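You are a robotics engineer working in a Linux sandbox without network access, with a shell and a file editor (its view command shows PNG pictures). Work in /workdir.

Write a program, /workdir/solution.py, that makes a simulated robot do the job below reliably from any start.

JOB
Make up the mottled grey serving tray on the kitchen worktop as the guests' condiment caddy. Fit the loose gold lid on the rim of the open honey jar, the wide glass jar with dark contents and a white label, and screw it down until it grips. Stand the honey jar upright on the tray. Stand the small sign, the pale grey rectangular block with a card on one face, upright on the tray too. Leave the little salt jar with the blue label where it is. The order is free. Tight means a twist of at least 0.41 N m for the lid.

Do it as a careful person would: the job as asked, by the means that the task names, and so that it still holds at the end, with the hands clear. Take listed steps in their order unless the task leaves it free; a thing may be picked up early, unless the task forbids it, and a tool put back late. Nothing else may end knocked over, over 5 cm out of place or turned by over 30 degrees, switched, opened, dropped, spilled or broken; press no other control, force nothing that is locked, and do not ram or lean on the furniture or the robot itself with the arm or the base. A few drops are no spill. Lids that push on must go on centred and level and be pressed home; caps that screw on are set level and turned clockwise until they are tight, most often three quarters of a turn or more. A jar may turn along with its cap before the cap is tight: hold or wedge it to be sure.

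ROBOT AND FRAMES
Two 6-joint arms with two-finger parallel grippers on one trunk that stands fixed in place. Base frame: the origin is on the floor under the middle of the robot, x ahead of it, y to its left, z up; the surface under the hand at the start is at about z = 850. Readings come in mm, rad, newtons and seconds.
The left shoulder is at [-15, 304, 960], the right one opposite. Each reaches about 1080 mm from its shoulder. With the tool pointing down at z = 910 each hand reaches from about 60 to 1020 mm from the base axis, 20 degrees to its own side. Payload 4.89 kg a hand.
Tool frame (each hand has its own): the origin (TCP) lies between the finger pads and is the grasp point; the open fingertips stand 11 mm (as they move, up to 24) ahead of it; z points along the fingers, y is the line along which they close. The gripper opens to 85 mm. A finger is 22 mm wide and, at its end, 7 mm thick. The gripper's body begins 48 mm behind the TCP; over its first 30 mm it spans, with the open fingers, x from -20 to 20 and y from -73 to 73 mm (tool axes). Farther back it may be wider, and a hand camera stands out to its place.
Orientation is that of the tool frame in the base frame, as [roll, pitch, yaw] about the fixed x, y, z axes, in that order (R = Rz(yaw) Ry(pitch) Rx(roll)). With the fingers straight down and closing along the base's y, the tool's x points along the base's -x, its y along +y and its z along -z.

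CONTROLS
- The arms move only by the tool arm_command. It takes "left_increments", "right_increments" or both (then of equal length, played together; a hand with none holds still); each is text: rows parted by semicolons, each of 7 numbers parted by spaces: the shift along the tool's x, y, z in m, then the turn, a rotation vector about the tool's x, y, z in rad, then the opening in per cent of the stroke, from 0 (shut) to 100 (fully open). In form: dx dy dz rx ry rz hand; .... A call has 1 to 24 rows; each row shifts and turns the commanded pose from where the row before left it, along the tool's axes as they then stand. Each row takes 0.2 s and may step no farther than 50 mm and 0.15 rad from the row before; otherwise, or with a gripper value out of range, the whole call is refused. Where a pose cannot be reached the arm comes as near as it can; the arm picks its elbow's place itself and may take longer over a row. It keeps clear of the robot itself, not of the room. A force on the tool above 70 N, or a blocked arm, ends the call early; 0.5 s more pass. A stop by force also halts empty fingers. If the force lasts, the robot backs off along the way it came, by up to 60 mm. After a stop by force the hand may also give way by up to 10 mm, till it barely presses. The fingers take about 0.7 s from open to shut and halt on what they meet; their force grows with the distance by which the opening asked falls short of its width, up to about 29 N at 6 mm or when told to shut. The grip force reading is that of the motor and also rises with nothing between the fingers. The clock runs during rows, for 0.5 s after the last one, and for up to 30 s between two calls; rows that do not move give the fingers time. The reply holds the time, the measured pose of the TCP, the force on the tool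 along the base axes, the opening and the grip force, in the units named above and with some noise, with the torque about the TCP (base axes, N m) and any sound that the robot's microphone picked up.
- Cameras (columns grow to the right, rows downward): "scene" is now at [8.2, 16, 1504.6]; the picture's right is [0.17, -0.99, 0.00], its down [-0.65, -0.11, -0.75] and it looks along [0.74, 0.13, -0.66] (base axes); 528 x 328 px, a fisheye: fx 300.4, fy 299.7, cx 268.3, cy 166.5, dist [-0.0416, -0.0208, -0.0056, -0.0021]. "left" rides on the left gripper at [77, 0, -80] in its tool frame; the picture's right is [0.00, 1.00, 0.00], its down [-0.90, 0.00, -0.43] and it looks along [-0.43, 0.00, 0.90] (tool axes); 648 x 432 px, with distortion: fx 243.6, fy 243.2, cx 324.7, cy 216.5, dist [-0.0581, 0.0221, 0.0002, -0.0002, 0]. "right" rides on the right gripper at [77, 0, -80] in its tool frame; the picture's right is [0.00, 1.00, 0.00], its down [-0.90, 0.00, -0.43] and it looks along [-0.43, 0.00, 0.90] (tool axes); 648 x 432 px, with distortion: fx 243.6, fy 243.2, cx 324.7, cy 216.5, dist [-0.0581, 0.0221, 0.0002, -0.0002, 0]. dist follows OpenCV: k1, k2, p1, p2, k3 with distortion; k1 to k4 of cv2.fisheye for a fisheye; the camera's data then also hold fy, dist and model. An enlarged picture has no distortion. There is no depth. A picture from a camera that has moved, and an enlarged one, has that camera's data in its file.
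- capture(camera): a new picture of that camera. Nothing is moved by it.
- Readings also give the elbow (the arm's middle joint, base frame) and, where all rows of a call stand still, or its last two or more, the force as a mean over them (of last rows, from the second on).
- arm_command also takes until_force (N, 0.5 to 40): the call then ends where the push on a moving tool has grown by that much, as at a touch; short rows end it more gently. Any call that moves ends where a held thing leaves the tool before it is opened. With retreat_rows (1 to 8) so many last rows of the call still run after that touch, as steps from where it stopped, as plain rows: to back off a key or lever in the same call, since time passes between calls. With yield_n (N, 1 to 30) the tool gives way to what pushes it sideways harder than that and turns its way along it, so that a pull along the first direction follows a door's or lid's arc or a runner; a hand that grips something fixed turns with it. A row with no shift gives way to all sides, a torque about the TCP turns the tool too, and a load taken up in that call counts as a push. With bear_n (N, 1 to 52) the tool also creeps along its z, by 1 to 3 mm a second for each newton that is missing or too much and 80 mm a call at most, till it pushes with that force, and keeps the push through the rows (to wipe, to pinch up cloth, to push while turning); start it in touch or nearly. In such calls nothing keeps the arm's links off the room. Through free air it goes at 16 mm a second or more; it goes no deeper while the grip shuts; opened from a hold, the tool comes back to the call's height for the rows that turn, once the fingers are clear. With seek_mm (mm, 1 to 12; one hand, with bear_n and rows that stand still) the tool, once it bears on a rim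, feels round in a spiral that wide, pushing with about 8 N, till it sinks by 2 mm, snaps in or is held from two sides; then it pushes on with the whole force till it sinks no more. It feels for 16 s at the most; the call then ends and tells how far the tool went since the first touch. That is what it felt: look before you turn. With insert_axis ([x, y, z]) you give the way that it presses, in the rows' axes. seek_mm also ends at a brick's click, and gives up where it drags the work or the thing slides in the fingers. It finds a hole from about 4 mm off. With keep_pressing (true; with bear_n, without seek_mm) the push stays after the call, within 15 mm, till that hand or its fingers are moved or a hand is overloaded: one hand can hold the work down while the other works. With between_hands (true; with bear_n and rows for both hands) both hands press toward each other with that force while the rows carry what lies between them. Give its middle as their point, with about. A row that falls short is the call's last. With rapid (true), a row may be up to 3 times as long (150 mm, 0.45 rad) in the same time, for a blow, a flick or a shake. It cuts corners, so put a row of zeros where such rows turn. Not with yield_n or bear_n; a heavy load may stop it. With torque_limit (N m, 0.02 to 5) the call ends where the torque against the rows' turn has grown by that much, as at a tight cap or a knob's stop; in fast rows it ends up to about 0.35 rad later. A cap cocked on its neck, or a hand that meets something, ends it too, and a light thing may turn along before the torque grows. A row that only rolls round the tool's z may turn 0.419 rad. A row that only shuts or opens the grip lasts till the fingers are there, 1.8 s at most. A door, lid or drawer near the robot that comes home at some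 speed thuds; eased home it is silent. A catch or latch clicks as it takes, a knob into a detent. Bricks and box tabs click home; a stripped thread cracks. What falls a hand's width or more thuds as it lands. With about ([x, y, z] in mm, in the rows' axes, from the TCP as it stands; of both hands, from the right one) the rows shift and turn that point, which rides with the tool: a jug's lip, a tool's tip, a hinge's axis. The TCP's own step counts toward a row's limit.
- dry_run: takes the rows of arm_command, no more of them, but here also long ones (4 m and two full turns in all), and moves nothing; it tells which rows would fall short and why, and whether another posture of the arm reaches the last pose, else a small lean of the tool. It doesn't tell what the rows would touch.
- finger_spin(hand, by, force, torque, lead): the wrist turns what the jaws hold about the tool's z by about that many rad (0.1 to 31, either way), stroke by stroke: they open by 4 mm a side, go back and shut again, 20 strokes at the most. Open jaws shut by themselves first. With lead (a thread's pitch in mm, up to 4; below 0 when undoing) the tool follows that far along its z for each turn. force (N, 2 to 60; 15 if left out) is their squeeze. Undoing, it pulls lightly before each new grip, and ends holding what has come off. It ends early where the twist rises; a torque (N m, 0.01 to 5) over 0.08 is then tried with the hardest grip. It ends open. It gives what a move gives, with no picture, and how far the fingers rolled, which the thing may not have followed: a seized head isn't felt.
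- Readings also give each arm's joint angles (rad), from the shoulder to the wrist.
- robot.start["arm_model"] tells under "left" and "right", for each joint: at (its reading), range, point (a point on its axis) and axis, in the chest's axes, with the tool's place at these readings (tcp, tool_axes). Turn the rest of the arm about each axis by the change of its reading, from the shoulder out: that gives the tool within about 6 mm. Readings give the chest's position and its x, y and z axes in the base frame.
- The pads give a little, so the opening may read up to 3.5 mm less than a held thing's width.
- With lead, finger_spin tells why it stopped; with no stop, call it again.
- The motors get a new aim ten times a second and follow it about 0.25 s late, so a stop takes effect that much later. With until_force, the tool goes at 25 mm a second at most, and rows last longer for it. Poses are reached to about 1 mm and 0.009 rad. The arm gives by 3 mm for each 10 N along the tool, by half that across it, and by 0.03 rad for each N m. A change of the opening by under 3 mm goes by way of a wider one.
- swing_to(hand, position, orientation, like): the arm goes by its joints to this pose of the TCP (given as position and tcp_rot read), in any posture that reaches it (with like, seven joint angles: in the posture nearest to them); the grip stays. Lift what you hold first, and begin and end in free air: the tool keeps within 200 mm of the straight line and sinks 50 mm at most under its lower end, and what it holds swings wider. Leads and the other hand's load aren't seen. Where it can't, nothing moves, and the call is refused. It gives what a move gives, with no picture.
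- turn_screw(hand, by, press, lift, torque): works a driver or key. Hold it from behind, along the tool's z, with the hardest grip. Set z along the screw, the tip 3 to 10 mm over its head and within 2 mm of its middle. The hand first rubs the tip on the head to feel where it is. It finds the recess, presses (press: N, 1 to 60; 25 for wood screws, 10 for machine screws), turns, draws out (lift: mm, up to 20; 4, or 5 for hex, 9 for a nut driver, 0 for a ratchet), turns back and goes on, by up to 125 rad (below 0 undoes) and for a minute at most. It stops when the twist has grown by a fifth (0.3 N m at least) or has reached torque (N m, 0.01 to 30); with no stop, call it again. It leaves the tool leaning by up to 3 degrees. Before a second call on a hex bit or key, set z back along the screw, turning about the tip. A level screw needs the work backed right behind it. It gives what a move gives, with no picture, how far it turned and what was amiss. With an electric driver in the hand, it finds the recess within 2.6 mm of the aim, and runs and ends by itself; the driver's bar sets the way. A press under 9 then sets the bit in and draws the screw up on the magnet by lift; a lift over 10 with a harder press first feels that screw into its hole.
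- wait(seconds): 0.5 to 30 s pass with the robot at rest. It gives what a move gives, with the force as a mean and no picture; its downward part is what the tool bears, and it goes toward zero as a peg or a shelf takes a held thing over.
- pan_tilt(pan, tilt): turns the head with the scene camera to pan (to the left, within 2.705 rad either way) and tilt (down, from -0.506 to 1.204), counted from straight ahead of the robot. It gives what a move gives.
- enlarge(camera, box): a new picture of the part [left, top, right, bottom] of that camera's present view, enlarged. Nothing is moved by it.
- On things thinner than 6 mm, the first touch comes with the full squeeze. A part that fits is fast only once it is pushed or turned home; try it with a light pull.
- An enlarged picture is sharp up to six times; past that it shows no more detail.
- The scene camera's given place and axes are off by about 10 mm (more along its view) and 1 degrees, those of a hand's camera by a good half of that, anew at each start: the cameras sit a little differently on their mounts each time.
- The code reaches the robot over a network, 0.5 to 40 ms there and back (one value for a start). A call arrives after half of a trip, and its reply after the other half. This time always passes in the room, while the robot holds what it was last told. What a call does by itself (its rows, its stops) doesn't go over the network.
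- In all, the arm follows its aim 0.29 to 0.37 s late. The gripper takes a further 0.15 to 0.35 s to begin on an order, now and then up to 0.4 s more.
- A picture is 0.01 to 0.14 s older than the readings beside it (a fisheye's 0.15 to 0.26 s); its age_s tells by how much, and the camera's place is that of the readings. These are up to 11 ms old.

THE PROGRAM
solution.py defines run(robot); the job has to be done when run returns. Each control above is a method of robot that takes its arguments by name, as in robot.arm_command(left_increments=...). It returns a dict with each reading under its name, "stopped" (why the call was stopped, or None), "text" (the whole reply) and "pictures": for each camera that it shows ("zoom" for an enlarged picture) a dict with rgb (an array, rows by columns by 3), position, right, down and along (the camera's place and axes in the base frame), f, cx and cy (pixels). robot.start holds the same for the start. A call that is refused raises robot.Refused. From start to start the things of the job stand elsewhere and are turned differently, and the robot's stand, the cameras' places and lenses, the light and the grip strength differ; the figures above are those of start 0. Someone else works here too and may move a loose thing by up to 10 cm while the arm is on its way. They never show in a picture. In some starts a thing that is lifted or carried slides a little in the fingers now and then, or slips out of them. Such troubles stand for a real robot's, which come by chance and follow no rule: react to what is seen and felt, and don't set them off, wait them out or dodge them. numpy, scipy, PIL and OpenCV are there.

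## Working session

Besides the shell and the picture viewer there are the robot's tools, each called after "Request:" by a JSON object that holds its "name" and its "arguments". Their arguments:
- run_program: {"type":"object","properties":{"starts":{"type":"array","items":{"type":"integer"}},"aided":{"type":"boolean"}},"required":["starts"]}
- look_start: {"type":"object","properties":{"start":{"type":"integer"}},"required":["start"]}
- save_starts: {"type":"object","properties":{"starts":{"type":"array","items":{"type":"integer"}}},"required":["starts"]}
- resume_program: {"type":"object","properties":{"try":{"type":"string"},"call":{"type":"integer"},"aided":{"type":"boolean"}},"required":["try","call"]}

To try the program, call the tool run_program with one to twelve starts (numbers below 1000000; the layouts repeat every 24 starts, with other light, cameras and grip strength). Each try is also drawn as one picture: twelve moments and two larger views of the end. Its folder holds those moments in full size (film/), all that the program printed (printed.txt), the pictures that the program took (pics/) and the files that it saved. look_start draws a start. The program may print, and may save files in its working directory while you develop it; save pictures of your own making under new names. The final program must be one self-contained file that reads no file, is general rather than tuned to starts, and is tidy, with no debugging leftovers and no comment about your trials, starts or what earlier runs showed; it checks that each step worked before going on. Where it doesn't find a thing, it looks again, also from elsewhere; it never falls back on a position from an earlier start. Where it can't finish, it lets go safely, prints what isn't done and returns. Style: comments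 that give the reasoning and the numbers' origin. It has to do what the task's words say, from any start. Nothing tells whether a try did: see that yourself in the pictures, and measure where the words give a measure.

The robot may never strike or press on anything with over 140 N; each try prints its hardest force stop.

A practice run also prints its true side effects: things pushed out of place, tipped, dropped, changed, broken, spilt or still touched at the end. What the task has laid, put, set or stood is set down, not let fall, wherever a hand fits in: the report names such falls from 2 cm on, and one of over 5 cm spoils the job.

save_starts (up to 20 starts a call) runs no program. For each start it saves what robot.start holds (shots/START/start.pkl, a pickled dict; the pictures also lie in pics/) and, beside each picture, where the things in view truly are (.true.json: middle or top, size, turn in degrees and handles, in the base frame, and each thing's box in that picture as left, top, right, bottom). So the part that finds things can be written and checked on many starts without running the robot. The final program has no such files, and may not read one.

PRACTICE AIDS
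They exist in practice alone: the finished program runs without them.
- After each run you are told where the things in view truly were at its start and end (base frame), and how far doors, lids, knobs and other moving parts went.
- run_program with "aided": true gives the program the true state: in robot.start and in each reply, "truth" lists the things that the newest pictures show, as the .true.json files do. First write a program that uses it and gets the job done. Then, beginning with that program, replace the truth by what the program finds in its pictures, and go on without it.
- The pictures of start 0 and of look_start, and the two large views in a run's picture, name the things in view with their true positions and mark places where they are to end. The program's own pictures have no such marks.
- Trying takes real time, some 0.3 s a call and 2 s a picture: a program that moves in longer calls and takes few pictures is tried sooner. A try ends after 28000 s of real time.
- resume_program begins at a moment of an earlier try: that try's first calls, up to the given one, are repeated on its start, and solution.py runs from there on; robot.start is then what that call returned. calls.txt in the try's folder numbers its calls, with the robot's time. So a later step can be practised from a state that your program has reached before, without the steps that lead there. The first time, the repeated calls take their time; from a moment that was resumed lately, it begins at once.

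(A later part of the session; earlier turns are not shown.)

View /tmp/ends.png

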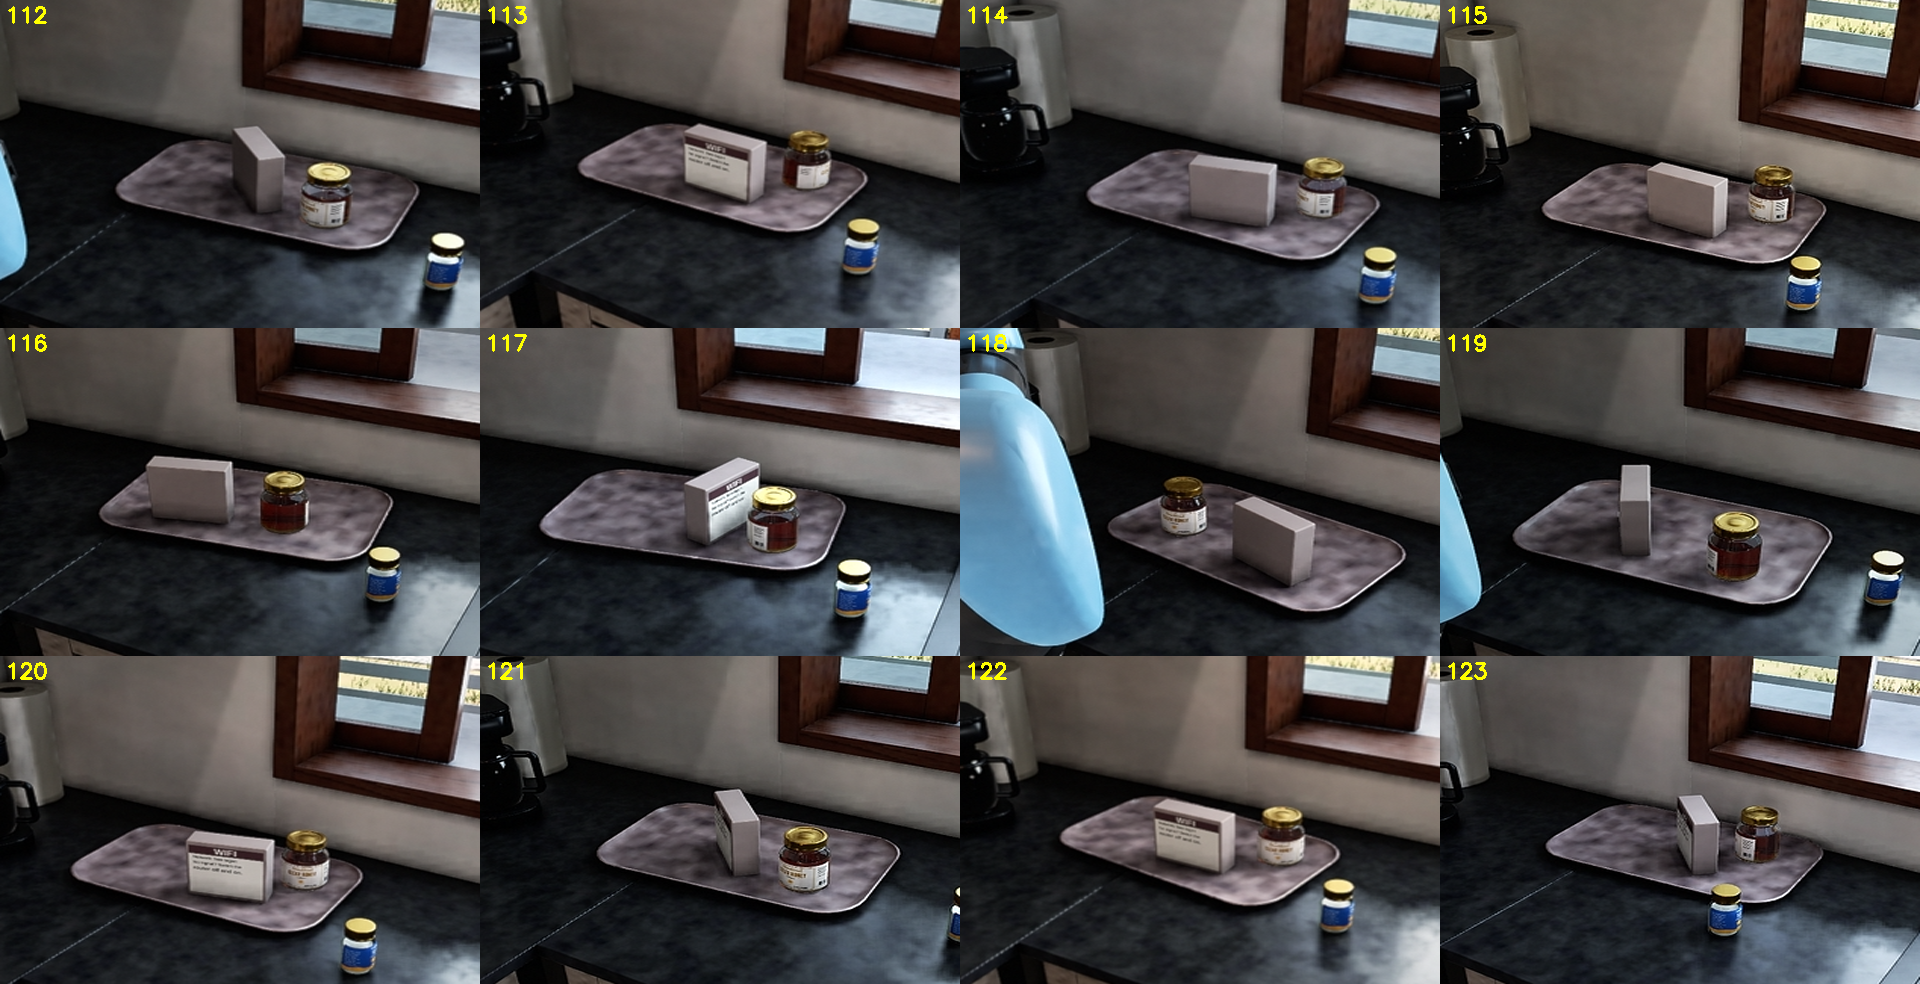

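```bash
cd /workdir && md5sum solution.py && wc -l solution.py && grep -nE "truth|open\(|pickle|np\.load|imread|imwrite|debug|DEBUG" solution.py | head
```

```text
3d376a79bf40d897a4c7af082b1afda5  solution.py
1874 solution.py
```

Request:
{"name": "run_program", "arguments": {"starts": [124,125,126,127,128,129,130,131,132,133,134,135], "aided": false}}

```text
start 124: the program ran to its end; ended at 400 s after 222 calls; force stops 0; side effects: none; picture: runs/026_start124/film.png
truly, at the start (base frame, mm): breakfast honey jar middle [803.0, -129.0, 898.0], turned -20.0 degrees; serving tray middle [1042.0, -329.0, 858.0], turned 143.0 degrees; wifi sign middle [949.0, -39.0, 907.0], turned -130.0 degrees; salt jar middle [717.0, -391.0, 892.0], turned -45.0 degrees; lid middle [686.0, -290.0, 857.0], turned -45.0 degrees
truly, at the end (base frame, mm): breakfast honey jar middle [945.0, -390.0, 902.0], turned -90.0 degrees; serving tray middle [1042.0, -329.0, 858.0], turned 143.0 degrees; wifi sign middle [1025.0, -278.0, 911.0], turned -135.0 degrees; back left burner knob middle [353.0, 545.0, 760.0], turned to 0.0 degrees (shut 0.0, open 160.0); back right burner knob middle [396.0, 502.0, 760.0], turned to 0.0 degrees (shut 0.0, open 160.0); kitchen tap spout middle [502.0, -919.0, 1146.0], turned to 0.0 degrees (shut 0.0, open 60.0); lid middle [647.0, -887.0, 1019.0], turned -115.0 degrees; front right burner knob middle [438.0, 460.0, 760.0], turned to 0.0 degrees (shut 0.0, open 160.0); washing-up liquid bottle middle [647.0, -887.0, 940.0], turned -115.0 degrees; scouring paste tub middle [717.0, -808.0, 899.0], turned -115.0 degrees; salt jar middle [717.0, -391.0, 892.0], turned -45.0 degrees; kitchen tap lever middle [523.0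, -1024.0, 925.0], turned to -0.0 degrees (shut 0.0, open 40.0); glass hob lid middle [707.0, 963.0, 1175.0], turned to 90.0 degrees (shut 0.0, open 90.0)
truly, parts that move: back left burner knob turns from 0 (shut) to 160 (open) degrees: 0 at the start, 0 to 0 on the way, 0 at the end; back right burner knob turns from 0 (shut) to 160 (open) degrees: 0 at the start, 0 to 0 on the way, 0 at the end; front left burner knob turns from 0 (shut) to 160 (open) degrees: 0 at the start, 0 to 0 on the way, 0 at the end; front right burner knob turns from 0 (shut) to 160 (open) degrees: 0 at the start, 0 to 0 on the way, 0 at the end; oven timer turns from 0 (shut) to 200 (open) degrees: 0 at the start, 0 to 0 on the way, 0 at the end; oven dial turns from 0 (shut) to 190 (open) degrees: 0 at the start, 0 to 0 on the way, 0 at the end; glass hob lid turns from 0 (shut) to 90 (open) degrees: 90 at the start, 90 to 90 on the way, 90 at the end; lighter trigger slides from 0 (shut) to 3 (open) mm: -0 at the start, -0 to -0 on the way, -0 at the end
Done; the lid was tightened to 0.61 N m.

start 125: the program ran to its end; ended at 588 s after 320 calls; force stops 0; side effects: none; picture: runs/026_start125/film.png
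truly, at the start (base frame, mm): breakfast honey jar middle [704.0, -199.0, 898.0], turned 57.0 degrees; serving tray middle [1088.0, -203.0, 858.0], turned -57.0 degrees; wifi sign middle [871.0, 24.0, 907.0], turned -76.0 degrees; lid middle [615.0, -290.0, 857.0], turned -45.0 degrees; salt jar middle [724.0, -365.0, 892.0], turned -45.0 degrees
truly, at the end (base frame, mm): breakfast honey jar middle [995.0, -297.0, 902.0], turned 6.0 degrees; serving tray middle [1088.0, -203.0, 858.0], turned -57.0 degrees; wifi sign middle [1036.0, -181.0, 911.0], turned -150.0 degrees; scouring paste tub middle [646.0, -808.0, 899.0], turned -115.0 degrees; kitchen tap spout middle [431.0, -919.0, 1146.0], turned to 0.0 degrees (shut 0.0, open 60.0); washing-up liquid bottle middle [577.0, -887.0, 940.0], turned -115.0 degrees; back right burner knob middle [325.0, 502.0, 760.0], turned to 0.0 degrees (shut 0.0, open 160.0); front right burner knob middle [368.0, 460.0, 760.0], turned to 0.0 degrees (shut 0.0, open 160.0); glass hob lid middle [637.0, 963.0, 1175.0], turned to 90.0 degrees (shut 0.0, open 90.0); salt jar middle [724.0, -365.0, 892.0], turned -45.0 degrees; oven dial middle [155.0, 672.0, 760.0], turned to 0.0 degrees (shut 0.0, open 190.0); kitchen tap lever middle [452.0, -1024.0, 925.0], turned to -0.0 degrees (shut 0.0, open 40.0)
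truly, parts that move: back right burner knob turns from 0 (shut) to 160 (open) degrees: 0 at the start, 0 to 0 on the way, 0 at the end; front right burner knob turns from 0 (shut) to 160 (open) degrees: 0 at the start, 0 to 0 on the way, 0 at the end; back left burner knob turns from 0 (shut) to 160 (open) degrees: 0 at the start, 0 to 0 on the way, 0 at the end; front left burner knob turns from 0 (shut) to 160 (open) degrees: 0 at the start, 0 to 0 on the way, 0 at the end; oven timer turns from 0 (shut) to 200 (open) degrees: 0 at the start, 0 to 0 on the way, 0 at the end; glass hob lid turns from 0 (shut) to 90 (open) degrees: 90 at the start, 90 to 90 on the way, 90 at the end; oven dial turns from 0 (shut) to 190 (open) degrees: 0 at the start, 0 to 0 on the way, 0 at the end; kitchen tap spout turns from 0 (shut) to 60 (open) degrees: 0 at the start, 0 to 0 on the way, 0 at the end
Setback: the sign was held up on its way.
Setback: the sign was held up on its way.
Setback: the sign was held up on its way.
Setback: the jar was held up on its way.
Done; the lid was tightened to 0.60 N m.

start 126: the program ran to its end; ended at 407 s after 230 calls; force stops 0; side effects: none; picture: runs/026_start126/film.png
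truly, at the start (base frame, mm): breakfast honey jar middle [834.0, -68.0, 898.0], turned -137.0 degrees; serving tray middle [1069.0, -229.0, 858.0], turned -47.0 degrees; wifi sign middle [981.0, 47.0, 907.0], turned -12.0 degrees; lid middle [651.0, -254.0, 857.0], turned -45.0 degrees; salt jar middle [779.0, -309.0, 892.0], turned -45.0 degrees
truly, at the end (base frame, mm): breakfast honey jar middle [974.0, -288.0, 902.0], turned 158.0 degrees; serving tray middle [1069.0, -229.0, 858.0], turned -47.0 degrees; wifi sign middle [1069.0, -208.0, 911.0], turned -15.0 degrees; kitchen tap spout middle [467.0, -883.0, 1146.0], turned to 0.0 degrees (shut 0.0, open 60.0); lid middle [612.0, -852.0, 1019.0], turned -115.0 degrees; washing-up liquid bottle middle [612.0, -852.0, 940.0], turned -115.0 degrees; scouring paste tub middle [681.0, -773.0, 899.0], turned -115.0 degrees; back right burner knob middle [361.0, 538.0, 760.0], turned to 0.0 degrees (shut 0.0, open 160.0); back left burner knob middle [318.0, 580.0, 760.0], turned to 0.0 degrees (shut 0.0, open 160.0); front right burner knob middle [403.0, 495.0, 760.0], turned to 0.0 degrees (shut 0.0, open 160.0); kitchen tap lever middle [488.0, -989.0, 925.0], turned to -0.0 degrees (shut 0.0, open 40.0)
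truly, parts that move: back right burner knob turns from 0 (shut) to 160 (open) degrees: 0 at the start, 0 to 0 on the way, 0 at the end; back left burner knob turns from 0 (shut) to 160 (open) degrees: 0 at the start, 0 to 0 on the way, 0 at the end; front right burner knob turns from 0 (shut) to 160 (open) degrees: 0 at the start, 0 to 0 on the way, 0 at the end; front left burner knob turns from 0 (shut) to 160 (open) degrees: 0 at the start, 0 to 0 on the way, 0 at the end; oven timer turns from 0 (shut) to 200 (open) degrees: 0 at the start, 0 to 0 on the way, 0 at the end; oven dial turns from 0 (shut) to 190 (open) degrees: 0 at the start, 0 to 0 on the way, 0 at the end; kitchen tap spout turns from 0 (shut) to 60 (open) degrees: 0 at the start, 0 to 0 on the way, 0 at the end; kitchen tap lever turns from 0 (shut) to 40 (open) degrees: -0 at the start, -0 to -0 on the way, -0 at the end
Done; the lid was tightened to 0.60 N m.

start 127: the program ran to its end; ended at 399 s after 219 calls; force stops 0; side effects: none; picture: runs/026_start127/film.png
truly, at the start (base frame, mm): breakfast honey jar middle [710.0, -184.0, 898.0], turned 106.0 degrees; serving tray middle [1073.0, -145.0, 858.0], turned 132.0 degrees; wifi sign middle [867.0, 81.0, 907.0], turned 151.0 degrees; lid middle [615.0, -290.0, 857.0], turned -45.0 degrees
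truly, at the end (base frame, mm): breakfast honey jar middle [1007.0, -263.0, 902.0], turned 54.0 degrees; serving tray middle [1073.0, -145.0, 858.0], turned 132.0 degrees; wifi sign middle [1024.0, -164.0, 911.0], turned 165.0 degrees; scouring paste tub middle [646.0, -808.0, 899.0], turned -115.0 degrees; kitchen tap spout middle [431.0, -919.0, 1146.0], turned to 0.0 degrees (shut 0.0, open 60.0); washing-up liquid bottle middle [577.0, -887.0, 940.0], turned -115.0 degrees; back right burner knob middle [325.0, 502.0, 760.0], turned to 0.0 degrees (shut 0.0, open 160.0); front right burner knob middle [368.0, 460.0, 760.0], turned to 0.0 degrees (shut 0.0, open 160.0); glass hob lid middle [637.0, 963.0, 1175.0], turned to 90.0 degrees (shut 0.0, open 90.0); oven dial middle [155.0, 672.0, 760.0], turned to 0.0 degrees (shut 0.0, open 190.0); kitchen tap lever middle [452.0, -1024.0, 925.0], turned to -0.0 degrees (shut 0.0, open 40.0)
truly, parts that move: back right burner knob turns from 0 (shut) to 160 (open) degrees: 0 at the start, 0 to 0 on the way, 0 at the end; back left burner knob turns from 0 (shut) to 160 (open) degrees: 0 at the start, 0 to 0 on the way, 0 at the end; front right burner knob turns from 0 (shut) to 160 (open) degrees: 0 at the start, 0 to 0 on the way, 0 at the end; front left burner knob turns from 0 (shut) to 160 (open) degrees: 0 at the start, 0 to 0 on the way, 0 at the end; oven timer turns from 0 (shut) to 200 (open) degrees: 0 at the start, 0 to 0 on the way, 0 at the end; glass hob lid turns from 0 (shut) to 90 (open) degrees: 90 at the start, 90 to 90 on the way, 90 at the end; oven dial turns from 0 (shut) to 190 (open) degrees: 0 at the start, 0 to 0 on the way, 0 at the end; kitchen tap spout turns from 0 (shut) to 60 (open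) degrees: 0 at the start, 0 to 0 on the way, 0 at the end
Done; the lid was tightened to 0.59 N m.

start 128: the program ran to its end; ended at 404 s after 224 calls; force stops 0; side effects: none; picture: runs/026_start128/film.png
truly, at the start (base frame, mm): breakfast honey jar middle [697.0, -172.0, 898.0], turned -3.0 degrees; serving tray middle [901.0, -428.0, 858.0], turned 134.0 degrees; wifi sign middle [967.0, -75.0, 907.0], turned 17.0 degrees; salt jar middle [644.0, -445.0, 892.0], turned -45.0 degrees; lid middle [615.0, -290.0, 857.0], turned -45.0 degrees; scouring paste tub middle [646.0, -808.0, 899.0], turned -115.0 degrees; washing-up liquid bottle middle [577.0, -887.0, 940.0], turned -115.0 degrees
truly, at the end (base frame, mm): breakfast honey jar middle [819.0, -446.0, 902.0], turned -81.0 degrees; serving tray middle [901.0, -428.0, 858.0], turned 134.0 degrees; wifi sign middle [938.0, -370.0, 911.0], turned 0.0 degrees; scouring paste tub middle [646.0, -808.0, 899.0], turned -115.0 degrees; salt jar middle [644.0, -445.0, 892.0], turned -45.0 degrees; washing-up liquid bottle middle [577.0, -887.0, 940.0], turned -115.0 degrees; back right burner knob middle [325.0, 502.0, 760.0], turned to 0.0 degrees (shut 0.0, open 160.0); front right burner knob middle [368.0, 460.0, 760.0], turned to 0.0 degrees (shut 0.0, open 160.0); oven timer middle [198.0, 630.0, 760.0], turned to 0.0 degrees (shut 0.0, open 200.0); glass hob lid middle [637.0, 963.0, 1175.0], turned to 90.0 degrees (shut 0.0, open 90.0); kitchen tap lever middle [452.0, -1024.0, 925.0], turned to -0.0 degrees (shut 0.0, open 40.0); lid middle [819.0, -446.0, 947.0], turned -9.0 degrees
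truly, parts that move: back right burner knob turns from 0 (shut) to 160 (open) degrees: 0 at the start, 0 to 0 on the way, 0 at the end; back left burner knob turns from 0 (shut) to 160 (open) degrees: 0 at the start, 0 to 0 on the way, 0 at the end; front right burner knob turns from 0 (shut) to 160 (open) degrees: 0 at the start, 0 to 0 on the way, 0 at the end; front left burner knob turns from 0 (shut) to 160 (open) degrees: 0 at the start, 0 to 0 on the way, 0 at the end; oven timer turns from 0 (shut) to 200 (open) degrees: 0 at the start, 0 to 0 on the way, 0 at the end; glass hob lid turns from 0 (shut) to 90 (open) degrees: 90 at the start, 90 to 90 on the way, 90 at the end; oven dial turns from 0 (shut) to 190 (open) degrees: 0 at the start, 0 to 0 on the way, 0 at the end; coffee maker lid turns from 0 (shut) to 85 (open) degrees: -0 at the start, -0 to -0 on the way, -0 at the end
Done; the lid was tightened to 0.57 N m.

start 129: the program ran to its end; ended at 379 s after 217 calls; force stops 0; side effects: none; picture: runs/026_start129/film.png
truly, at the start (base frame, mm): breakfast honey jar middle [776.0, -74.0, 898.0], turned 178.0 degrees; serving tray middle [1044.0, -177.0, 858.0], turned -49.0 degrees; wifi sign middle [901.0, -7.0, 907.0], turned -120.0 degrees; lid middle [615.0, -290.0, 857.0], turned -45.0 degrees; salt jar middle [760.0, -329.0, 892.0], turned -45.0 degrees
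truly, at the end (base frame, mm): breakfast honey jar middle [991.0, -282.0, 902.0], turned 114.0 degrees; serving tray middle [1044.0, -177.0, 858.0], turned -49.0 degrees; wifi sign middle [1006.0, -150.0, 911.0], turned -135.0 degrees; lid middle [576.0, -887.0, 1019.0], turned -115.0 degrees; scouring paste tub middle [646.0, -808.0, 899.0], turned -115.0 degrees; kitchen tap spout middle [431.0, -919.0, 1146.0], turned to 0.0 degrees (shut 0.0, open 60.0); washing-up liquid bottle middle [576.0, -887.0, 940.0], turned -115.0 degrees; back right burner knob middle [325.0, 502.0, 760.0], turned to 0.0 degrees (shut 0.0, open 160.0); front right burner knob middle [368.0, 460.0, 760.0], turned to 0.0 degrees (shut 0.0, open 160.0); glass hob lid middle [637.0, 962.0, 1175.0], turned to 90.0 degrees (shut 0.0, open 90.0); oven dial middle [156.0, 672.0, 760.0], turned to 0.0 degrees (shut 0.0, open 190.0); kitchen tap lever middle [452.0, -1024.0, 925.0], turned to -0.0 degrees (shut 0.0, open 40.0)
truly, parts that move: back right burner knob turns from 0 (shut) to 160 (open) degrees: 0 at the start, 0 to 0 on the way, 0 at the end; front right burner knob turns from 0 (shut) to 160 (open) degrees: 0 at the start, 0 to 0 on the way, 0 at the end; back left burner knob turns from 0 (shut) to 160 (open) degrees: 0 at the start, 0 to 0 on the way, 0 at the end; front left burner knob turns from 0 (shut) to 160 (open) degrees: 0 at the start, 0 to 0 on the way, 0 at the end; oven timer turns from 0 (shut) to 200 (open) degrees: 0 at the start, 0 to 0 on the way, 0 at the end; glass hob lid turns from 0 (shut) to 90 (open) degrees: 90 at the start, 90 to 90 on the way, 90 at the end; oven dial turns from 0 (shut) to 190 (open) degrees: 0 at the start, 0 to 0 on the way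, 0 at the end; lighter trigger slides from 0 (shut) to 3 (open) mm: -0 at the start, -0 to -0 on the way, -0 at the end
Done; the lid was tightened to 0.59 N m.

start 130: the program ran to its end; ended at 474 s after 261 calls; force stops 0; side effects: none; picture: runs/026_start130/film.png
truly, at the start (base frame, mm): breakfast honey jar middle [607.0, -181.0, 898.0], turned -45.0 degrees; serving tray middle [953.0, -319.0, 858.0], turned -42.0 degrees; wifi sign middle [822.0, -41.0, 907.0], turned 43.0 degrees; salt jar middle [649.0, -440.0, 892.0], turned -45.0 degrees; lid middle [615.0, -290.0, 857.0], turned -45.0 degrees
truly, at the end (base frame, mm): breakfast honey jar middle [849.0, -370.0, 902.0], turned -93.0 degrees; serving tray middle [953.0, -319.0, 858.0], turned -42.0 degrees; wifi sign middle [953.0, -274.0, 911.0], turned 15.0 degrees; scouring paste tub middle [646.0, -808.0, 899.0], turned -115.0 degrees; kitchen tap spout middle [431.0, -919.0, 1146.0], turned to 0.0 degrees (shut 0.0, open 60.0); washing-up liquid bottle middle [577.0, -887.0, 940.0], turned -115.0 degrees; salt jar middle [649.0, -440.0, 892.0], turned -45.0 degrees; back right burner knob middle [325.0, 502.0, 760.0], turned to 0.0 degrees (shut 0.0, open 160.0); front right burner knob middle [368.0, 460.0, 760.0], turned to 0.0 degrees (shut 0.0, open 160.0); glass hob lid middle [637.0, 963.0, 1175.0], turned to 90.0 degrees (shut 0.0, open 90.0); kitchen tap lever middle [452.0, -1024.0, 925.0], turned to -0.0 degrees (shut 0.0, open 40.0)
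truly, parts that move: back right burner knob turns from 0 (shut) to 160 (open) degrees: 0 at the start, 0 to 0 on the way, 0 at the end; back left burner knob turns from 0 (shut) to 160 (open) degrees: 0 at the start, 0 to 0 on the way, 0 at the end; front right burner knob turns from 0 (shut) to 160 (open) degrees: 0 at the start, 0 to 0 on the way, 0 at the end; front left burner knob turns from 0 (shut) to 160 (open) degrees: 0 at the start, 0 to 0 on the way, 0 at the end; oven timer turns from 0 (shut) to 200 (open) degrees: 0 at the start, 0 to 0 on the way, 0 at the end; glass hob lid turns from 0 (shut) to 90 (open) degrees: 90 at the start, 90 to 90 on the way, 90 at the end; oven dial turns from 0 (shut) to 190 (open) degrees: 0 at the start, 0 to 0 on the way, 0 at the end; kitchen tap spout turns from 0 (shut) to 60 (open) degrees: 0 at the start, 0 to 0 on the way, 0 at the end
Setback: the sign was held up on its way.
Setback: the sign has sunk in the fingers.
Done; the lid was tightened to 0.56 N m.

start 131: the program ran to its end; ended at 341 s after 188 calls; force stops 0; side effects: none; picture: runs/026_start131/film.png
truly, at the start (base frame, mm): breakfast honey jar middle [735.0, -106.0, 898.0], turned -109.0 degrees; serving tray middle [1024.0, -308.0, 858.0], turned 138.0 degrees; wifi sign middle [955.0, -95.0, 907.0], turned -111.0 degrees; lid middle [615.0, -290.0, 857.0], turned -45.0 degrees; salt jar middle [718.0, -371.0, 892.0], turned -45.0 degrees
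truly, at the end (base frame, mm): breakfast honey jar middle [941.0, -353.0, 902.0], turned -173.0 degrees; serving tray middle [1024.0, -308.0, 858.0], turned 138.0 degrees; wifi sign middle [1027.0, -244.0, 911.0], turned -135.0 degrees; lid middle [577.0, -887.0, 1019.0], turned -115.0 degrees; scouring paste tub middle [646.0, -808.0, 899.0], turned -115.0 degrees; kitchen tap spout middle [431.0, -919.0, 1146.0], turned to 0.0 degrees (shut 0.0, open 60.0); washing-up liquid bottle middle [577.0, -887.0, 940.0], turned -115.0 degrees; back right burner knob middle [325.0, 502.0, 760.0], turned to 0.0 degrees (shut 0.0, open 160.0); front right burner knob middle [368.0, 460.0, 760.0], turned to 0.0 degrees (shut 0.0, open 160.0); salt jar middle [718.0, -371.0, 892.0], turned -45.0 degrees; glass hob lid middle [637.0, 963.0, 1175.0], turned to 90.0 degrees (shut 0.0, open 90.0); kitchen tap lever middle [452.0, -1024.0, 925.0], turned to -0.0 degrees (shut 0.0, open 40.0)
truly, parts that move: back right burner knob turns from 0 (shut) to 160 (open) degrees: 0 at the start, 0 to 0 on the way, 0 at the end; back left burner knob turns from 0 (shut) to 160 (open) degrees: 0 at the start, 0 to 0 on the way, 0 at the end; front right burner knob turns from 0 (shut) to 160 (open) degrees: 0 at the start, 0 to 0 on the way, 0 at the end; front left burner knob turns from 0 (shut) to 160 (open) degrees: 0 at the start, 0 to 0 on the way, 0 at the end; oven timer turns from 0 (shut) to 200 (open) degrees: 0 at the start, 0 to 0 on the way, 0 at the end; glass hob lid turns from 0 (shut) to 90 (open) degrees: 90 at the start, 90 to 90 on the way, 90 at the end; oven dial turns from 0 (shut) to 190 (open) degrees: 0 at the start, 0 to 0 on the way, 0 at the end; kitchen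 tap spout turns from 0 (shut) to 60 (open) degrees: 0 at the start, 0 to 0 on the way, 0 at the end
Done; the lid was tightened to 0.58 N m.

start 132: the program ran to its end; ended at 346 s after 203 calls; force stops 0; side effects: none; picture: runs/026_start132/film.png
truly, at the start (base frame, mm): breakfast honey jar middle [766.0, -167.0, 898.0], turned 164.0 degrees; serving tray middle [1013.0, -396.0, 858.0], turned 140.0 degrees; wifi sign middle [1002.0, -142.0, 907.0], turned 48.0 degrees; lid middle [651.0, -325.0, 857.0], turned -45.0 degrees; salt jar middle [738.0, -483.0, 892.0], turned -45.0 degrees
truly, at the end (base frame, mm): breakfast honey jar middle [958.0, -415.0, 902.0], turned 99.0 degrees; serving tray middle [1013.0, -396.0, 858.0], turned 140.0 degrees; wifi sign middle [1048.0, -310.0, 911.0], turned 30.0 degrees; back left burner knob middle [318.0, 509.0, 760.0], turned to 0.0 degrees (shut 0.0, open 160.0); back right burner knob middle [361.0, 467.0, 760.0], turned to 0.0 degrees (shut 0.0, open 160.0); lid middle [612.0, -923.0, 1019.0], turned -115.0 degrees; kitchen tap spout middle [467.0, -954.0, 1146.0], turned to 0.0 degrees (shut 0.0, open 60.0); front right burner knob middle [403.0, 425.0, 760.0], turned to 0.0 degrees (shut 0.0, open 160.0); scouring paste tub middle [681.0, -843.0, 899.0], turned -115.0 degrees; salt jar middle [738.0, -483.0, 892.0], turned -45.0 degrees; washing-up liquid bottle middle [612.0, -923.0, 940.0], turned -115.0 degrees; glass hob lid middle [672.0, 927.0, 1175.0], turned to 90.0 degrees (shut 0.0, open 90.0)
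truly, parts that move: back left burner knob turns from 0 (shut) to 160 (open) degrees: 0 at the start, 0 to 0 on the way, 0 at the end; back right burner knob turns from 0 (shut) to 160 (open) degrees: 0 at the start, 0 to 0 on the way, 0 at the end; front left burner knob turns from 0 (shut) to 160 (open) degrees: 0 at the start, 0 to 0 on the way, 0 at the end; front right burner knob turns from 0 (shut) to 160 (open) degrees: 0 at the start, 0 to 0 on the way, 0 at the end; oven timer turns from 0 (shut) to 200 (open) degrees: 0 at the start, 0 to 0 on the way, 0 at the end; oven dial turns from 0 (shut) to 190 (open) degrees: 0 at the start, 0 to 0 on the way, 0 at the end; glass hob lid turns from 0 (shut) to 90 (open) degrees: 90 at the start, 90 to 90 on the way, 90 at the end; kitchen tap spout turns from 0 (shut) to 60 (open) degrees: 0 at the start, 0 to 0 on the way, 0 at the end
Done; the lid was tightened to 0.57 N m.

start 133: the program ran to its end; ended at 389 s after 225 calls; force stops 0; side effects: none; picture: runs/026_start133/film.png
truly, at the start (base frame, mm): breakfast honey jar middle [595.0, 401.0, 898.0], turned 126.0 degrees; serving tray middle [850.0, 613.0, 858.0], turned 3.0 degrees; wifi sign middle [560.0, 560.0, 907.0], turned 159.0 degrees; lid middle [590.0, 230.0, 857.0], turned 0.0 degrees; salt jar middle [720.0, 313.0, 892.0], turned 0.0 degrees; lighter trigger middle [413.0, 920.0, 872.0], slid to -0.0 (shut 0.0, open 3.0)
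truly, at the end (base frame, mm): breakfast honey jar middle [817.0, 703.0, 902.0], turned 91.0 degrees; serving tray middle [850.0, 613.0, 858.0], turned 3.0 degrees; wifi sign middle [840.0, 526.0, 911.0], turned 135.0 degrees; lid middle [817.0, 703.0, 947.0], turned 96.0 degrees; salt jar middle [720.0, 313.0, 892.0], turned 0.0 degrees
truly, parts that move: lighter trigger slides from 0 (shut) to 3 (open) mm: -0 at the start, -0 to -0 on the way, -0 at the end; coffee maker lid turns from 0 (shut) to 85 (open) degrees: -0 at the start, -0 to -0 on the way, -0 at the end; pan cupboard door turns from 0 (shut) to 88 (open) degrees: 0 at the start, 0 to 0 on the way, 0 at the end; kitchen tap spout turns from 0 (shut) to 60 (open) degrees: 0 at the start, 0 to 0 on the way, 0 at the end
Done; the lid was tightened to 0.57 N m.

start 134: the program ran to its end; ended at 385 s after 209 calls; force stops 0; side effects: none; picture: runs/026_start134/film.png
truly, at the start (base frame, mm): breakfast honey jar middle [758.0, -104.0, 898.0], turned 64.0 degrees; serving tray middle [969.0, -241.0, 858.0], turned -52.0 degrees; wifi sign middle [901.0, 5.0, 907.0], turned 35.0 degrees; salt jar middle [665.0, -339.0, 892.0], turned -45.0 degrees; lid middle [651.0, -254.0, 857.0], turned -45.0 degrees
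truly, at the end (base frame, mm): breakfast honey jar middle [884.0, -308.0, 902.0], turned 0.0 degrees; serving tray middle [969.0, -241.0, 858.0], turned -52.0 degrees; wifi sign middle [949.0, -200.0, 911.0], turned 30.0 degrees; kitchen tap spout middle [467.0, -883.0, 1146.0], turned to 0.0 degrees (shut 0.0, open 60.0); lid middle [612.0, -852.0, 1019.0], turned -115.0 degrees; washing-up liquid bottle middle [612.0, -852.0, 940.0], turned -115.0 degrees; back right burner knob middle [361.0, 538.0, 760.0], turned to 0.0 degrees (shut 0.0, open 160.0); scouring paste tub middle [681.0, -773.0, 899.0], turned -115.0 degrees; front right burner knob middle [403.0, 495.0, 760.0], turned to 0.0 degrees (shut 0.0, open 160.0); kitchen tap lever middle [488.0, -989.0, 925.0], turned to -0.0 degrees (shut 0.0, open 40.0); salt jar middle [665.0, -339.0, 892.0], turned -45.0 degrees; oven dial middle [191.0, 707.0, 760.0], turned to 0.0 degrees (shut 0.0, open 190.0)
truly, parts that move: back right burner knob turns from 0 (shut) to 160 (open) degrees: 0 at the start, 0 to 0 on the way, 0 at the end; back left burner knob turns from 0 (shut) to 160 (open) degrees: 0 at the start, 0 to 0 on the way, 0 at the end; front right burner knob turns from 0 (shut) to 160 (open) degrees: 0 at the start, 0 to 0 on the way, 0 at the end; front left burner knob turns from 0 (shut) to 160 (open) degrees: 0 at the start, 0 to 0 on the way, 0 at the end; kitchen tap spout turns from 0 (shut) to 60 (open) degrees: 0 at the start, 0 to 0 on the way, 0 at the end; kitchen tap lever turns from 0 (shut) to 40 (open) degrees: -0 at the start, -0 to -0 on the way, -0 at the end; oven dial turns from 0 (shut) to 190 (open) degrees: 0 at the start, 0 to 0 on the way, 0 at the end; oven timer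 turns from 0 (shut) to 200 (open) degrees: 0 at the start, 0 to 0 on the way, 0 at the end
Done; the lid was tightened to 0.59 N m.

start 135: the program ran to its end; ended at 440 s after 257 calls; force stops 0; side effects: none; picture: runs/026_start135/film.png
truly, at the start (base frame, mm): breakfast honey jar middle [677.0, -161.0, 898.0], turned 121.0 degrees; serving tray middle [1088.0, -184.0, 858.0], turned -42.0 degrees; wifi sign middle [896.0, 55.0, 907.0], turned -26.0 degrees; lid middle [615.0, -290.0, 857.0], turned -45.0 degrees; salt jar middle [784.0, -304.0, 892.0], turned -45.0 degrees
truly, at the end (base frame, mm): breakfast honey jar middle [1034.0, -310.0, 902.0], turned 45.0 degrees; serving tray middle [1088.0, -184.0, 858.0], turned -42.0 degrees; wifi sign middle [1041.0, -210.0, 911.0], turned -15.0 degrees; scouring paste tub middle [646.0, -808.0, 899.0], turned -115.0 degrees; kitchen tap spout middle [431.0, -919.0, 1146.0], turned to 0.0 degrees (shut 0.0, open 60.0); washing-up liquid bottle middle [577.0, -887.0, 940.0], turned -115.0 degrees; back right burner knob middle [325.0, 502.0, 760.0], turned to 0.0 degrees (shut 0.0, open 160.0); front right burner knob middle [368.0, 460.0, 760.0], turned to 0.0 degrees (shut 0.0, open 160.0); glass hob lid middle [637.0, 963.0, 1175.0], turned to 90.0 degrees (shut 0.0, open 90.0); oven dial middle [155.0, 672.0, 760.0], turned to 0.0 degrees (shut 0.0, open 190.0); kitchen tap lever middle [452.0, -1024.0, 925.0], turned to -0.0 degrees (shut 0.0, open 40.0)
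truly, parts that move: back right burner knob turns from 0 (shut) to 160 (open) degrees: 0 at the start, 0 to 0 on the way, 0 at the end; front right burner knob turns from 0 (shut) to 160 (open) degrees: 0 at the start, 0 to 0 on the way, 0 at the end; back left burner knob turns from 0 (shut) to 160 (open) degrees: 0 at the start, 0 to 0 on the way, 0 at the end; front left burner knob turns from 0 (shut) to 160 (open) degrees: 0 at the start, 0 to 0 on the way, 0 at the end; oven timer turns from 0 (shut) to 200 (open) degrees: 0 at the start, 0 to 0 on the way, 0 at the end; glass hob lid turns from 0 (shut) to 90 (open) degrees: 90 at the start, 90 to 90 on the way, 90 at the end; oven dial turns from 0 (shut) to 190 (open) degrees: 0 at the start, 0 to 0 on the way, 0 at the end; kitchen tap spout turns from 0 (shut) to 60 (open) degrees: 0 at the start, 0 to 0 on the way, 0 at the end
Done; the lid was tightened to 0.58 N m.
```

```bash
cd /workdir && cat ends.py && python3 ends.py 026 && ls runs/026_start125 runs/026_start125/film && ls shots | head -40
```

```text
import sys,glob,cv2,numpy as np
ims=[]
for d in sorted(glob.glob(f'runs/{sys.argv[1]}_start*')):
    f=sorted(glob.glob(d+'/pics/*_zoom.png'))[-1]; im=cv2.imread(f); h,w=im.shape[:2]
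    im=cv2.resize(im[int(h*.2):int(h*.72),int(w*.2):int(w*.8)],(480,328),interpolation=cv2.INTER_CUBIC)
    cv2.putText(im,d.split('start')[1],(5,22),0,.7,(0,255,255),2); ims.append(im)
while len(ims)%4: ims.append(0*ims[0])
cv2.imwrite('/tmp/ends.png',np.vstack([np.hstack(ims[k:k+4]) for k in range(0,len(ims),4)]))
runs/026_start125:
calls.txt
film
film.png
pics
printed.txt
solution.py

runs/026_start125/film:
00_0s.png
01_25s.png
02_52s.png
03_81s.png
04_111s.png
05_147s.png
06_183s.png
07_234s.png
08_296s.png
09_388s.png
10_480s.png
11_588s.png
0
1
10
11
12
13
14
15
16
17
18
19
2
20
21
22
23
3
4
5
6
7
8
9
```

View /tmp/ends.png

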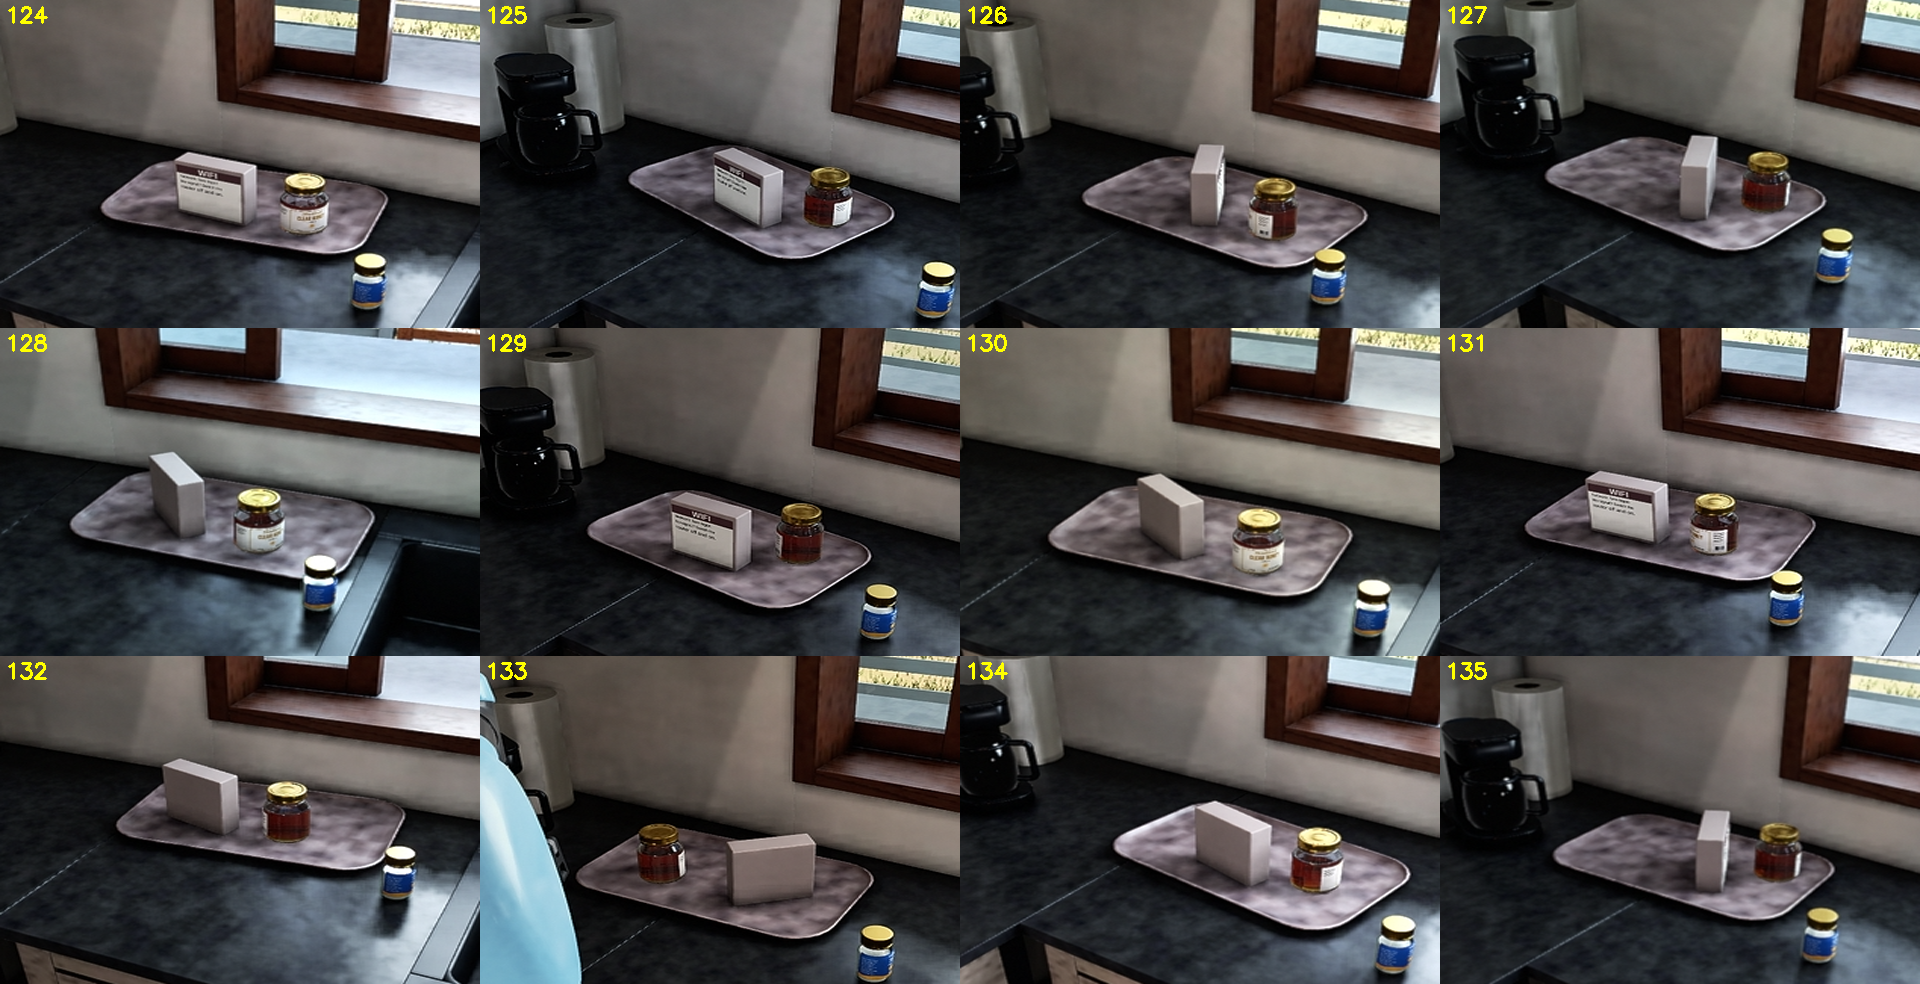

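```bash
cd /workdir && grep -n "held up\|TRIES\|ATTEMPTS\|Setback" solution.py | head -50; wc -l runs/026_start125/calls.txt; sed -n 1,3p runs/026_start125/calls.txt | cut -c1-300
```

```text
10:that chart, and Job carries them out and checks each. A check that fails raises a Setback:
40:class Setback(Exception):
44:class NoPlan(Setback):
296:            raise Setback(f"{control} was refused: {refusal}") from refusal
464:                raise Setback(f"the {self.side} hand stopped {miss:.0f} mm short: {stopped}")
502:            raise Setback(f"no clear way for the {self.side} hand")
516:            raise Setback(f"no room for the {self.side} wrist to flip")
521:            raise Setback(f"the {self.side} wrist did not change its posture")
842:            raise Setback(f"the {kind} has not been found")
1025:            raise Setback("the lid sits askew in the fingers")
1363:TRIES = 8               # setbacks after which a step is given up
1423:            raise Setback(f"the {kind} is not where it was expected")
1486:        raise Setback(f"the {kind} does not hold still")
1508:            raise Setback(f"the {arm.side} hand met something on its way in")
1513:            raise Setback(f"the {arm.side} fingers shut to {arm.gap:.0f} mm, not {width:.0f}")
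1528:            raise Setback(f"the {grip.kind} has slipped out of the fingers")
1547:                    raise Setback(f"the {grip.kind} was held up on its way")
1549:                    raise Setback(f"the {grip.kind} has sunk in the fingers")
1560:        raise Setback(f"nothing took the weight of the {grip.kind}")
1585:        raise Setback(f"the {kind} does not hold still")
1610:            raise Setback(f"the place for the {kind} does not stay free")
1660:            raise Setback("the jar is out of reach now")
1690:        raise Setback("the lid does not hold still")
1706:            raise Setback("things have been moved since the lid was taken")
1726:            raise Setback("the lid has slid up in the fingers")
1728:            raise Setback("the lid has not met the jar")
1745:            raise Setback("the lid does not catch on the jar")
1758:                raise Setback("the jar cannot be held where it stands now")
1764:            raise Setback("the jar does not hold still")
1772:            raise Setback("something stands in the holding hand's way")
1780:            raise Setback(f"the lid took only {self.twist:.2f} N m")
1798:                raise Setback("a hand lost its grip while tightening")
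1835:            except Setback as setback:
1836:                print(f"Setback: {setback}.")
1849:    for _ in range(6 * TRIES):
1851:        choices = [words for words, step in steps.items() if step and setbacks[words] < TRIES]
1866:        except Setback as setback:
1867:            print(f"Setback: {setback}.")
320 runs/026_start125/calls.txt
1 4.0 s arm_command
2 6.0 s arm_command
3 7.3 s pan_tilt
```

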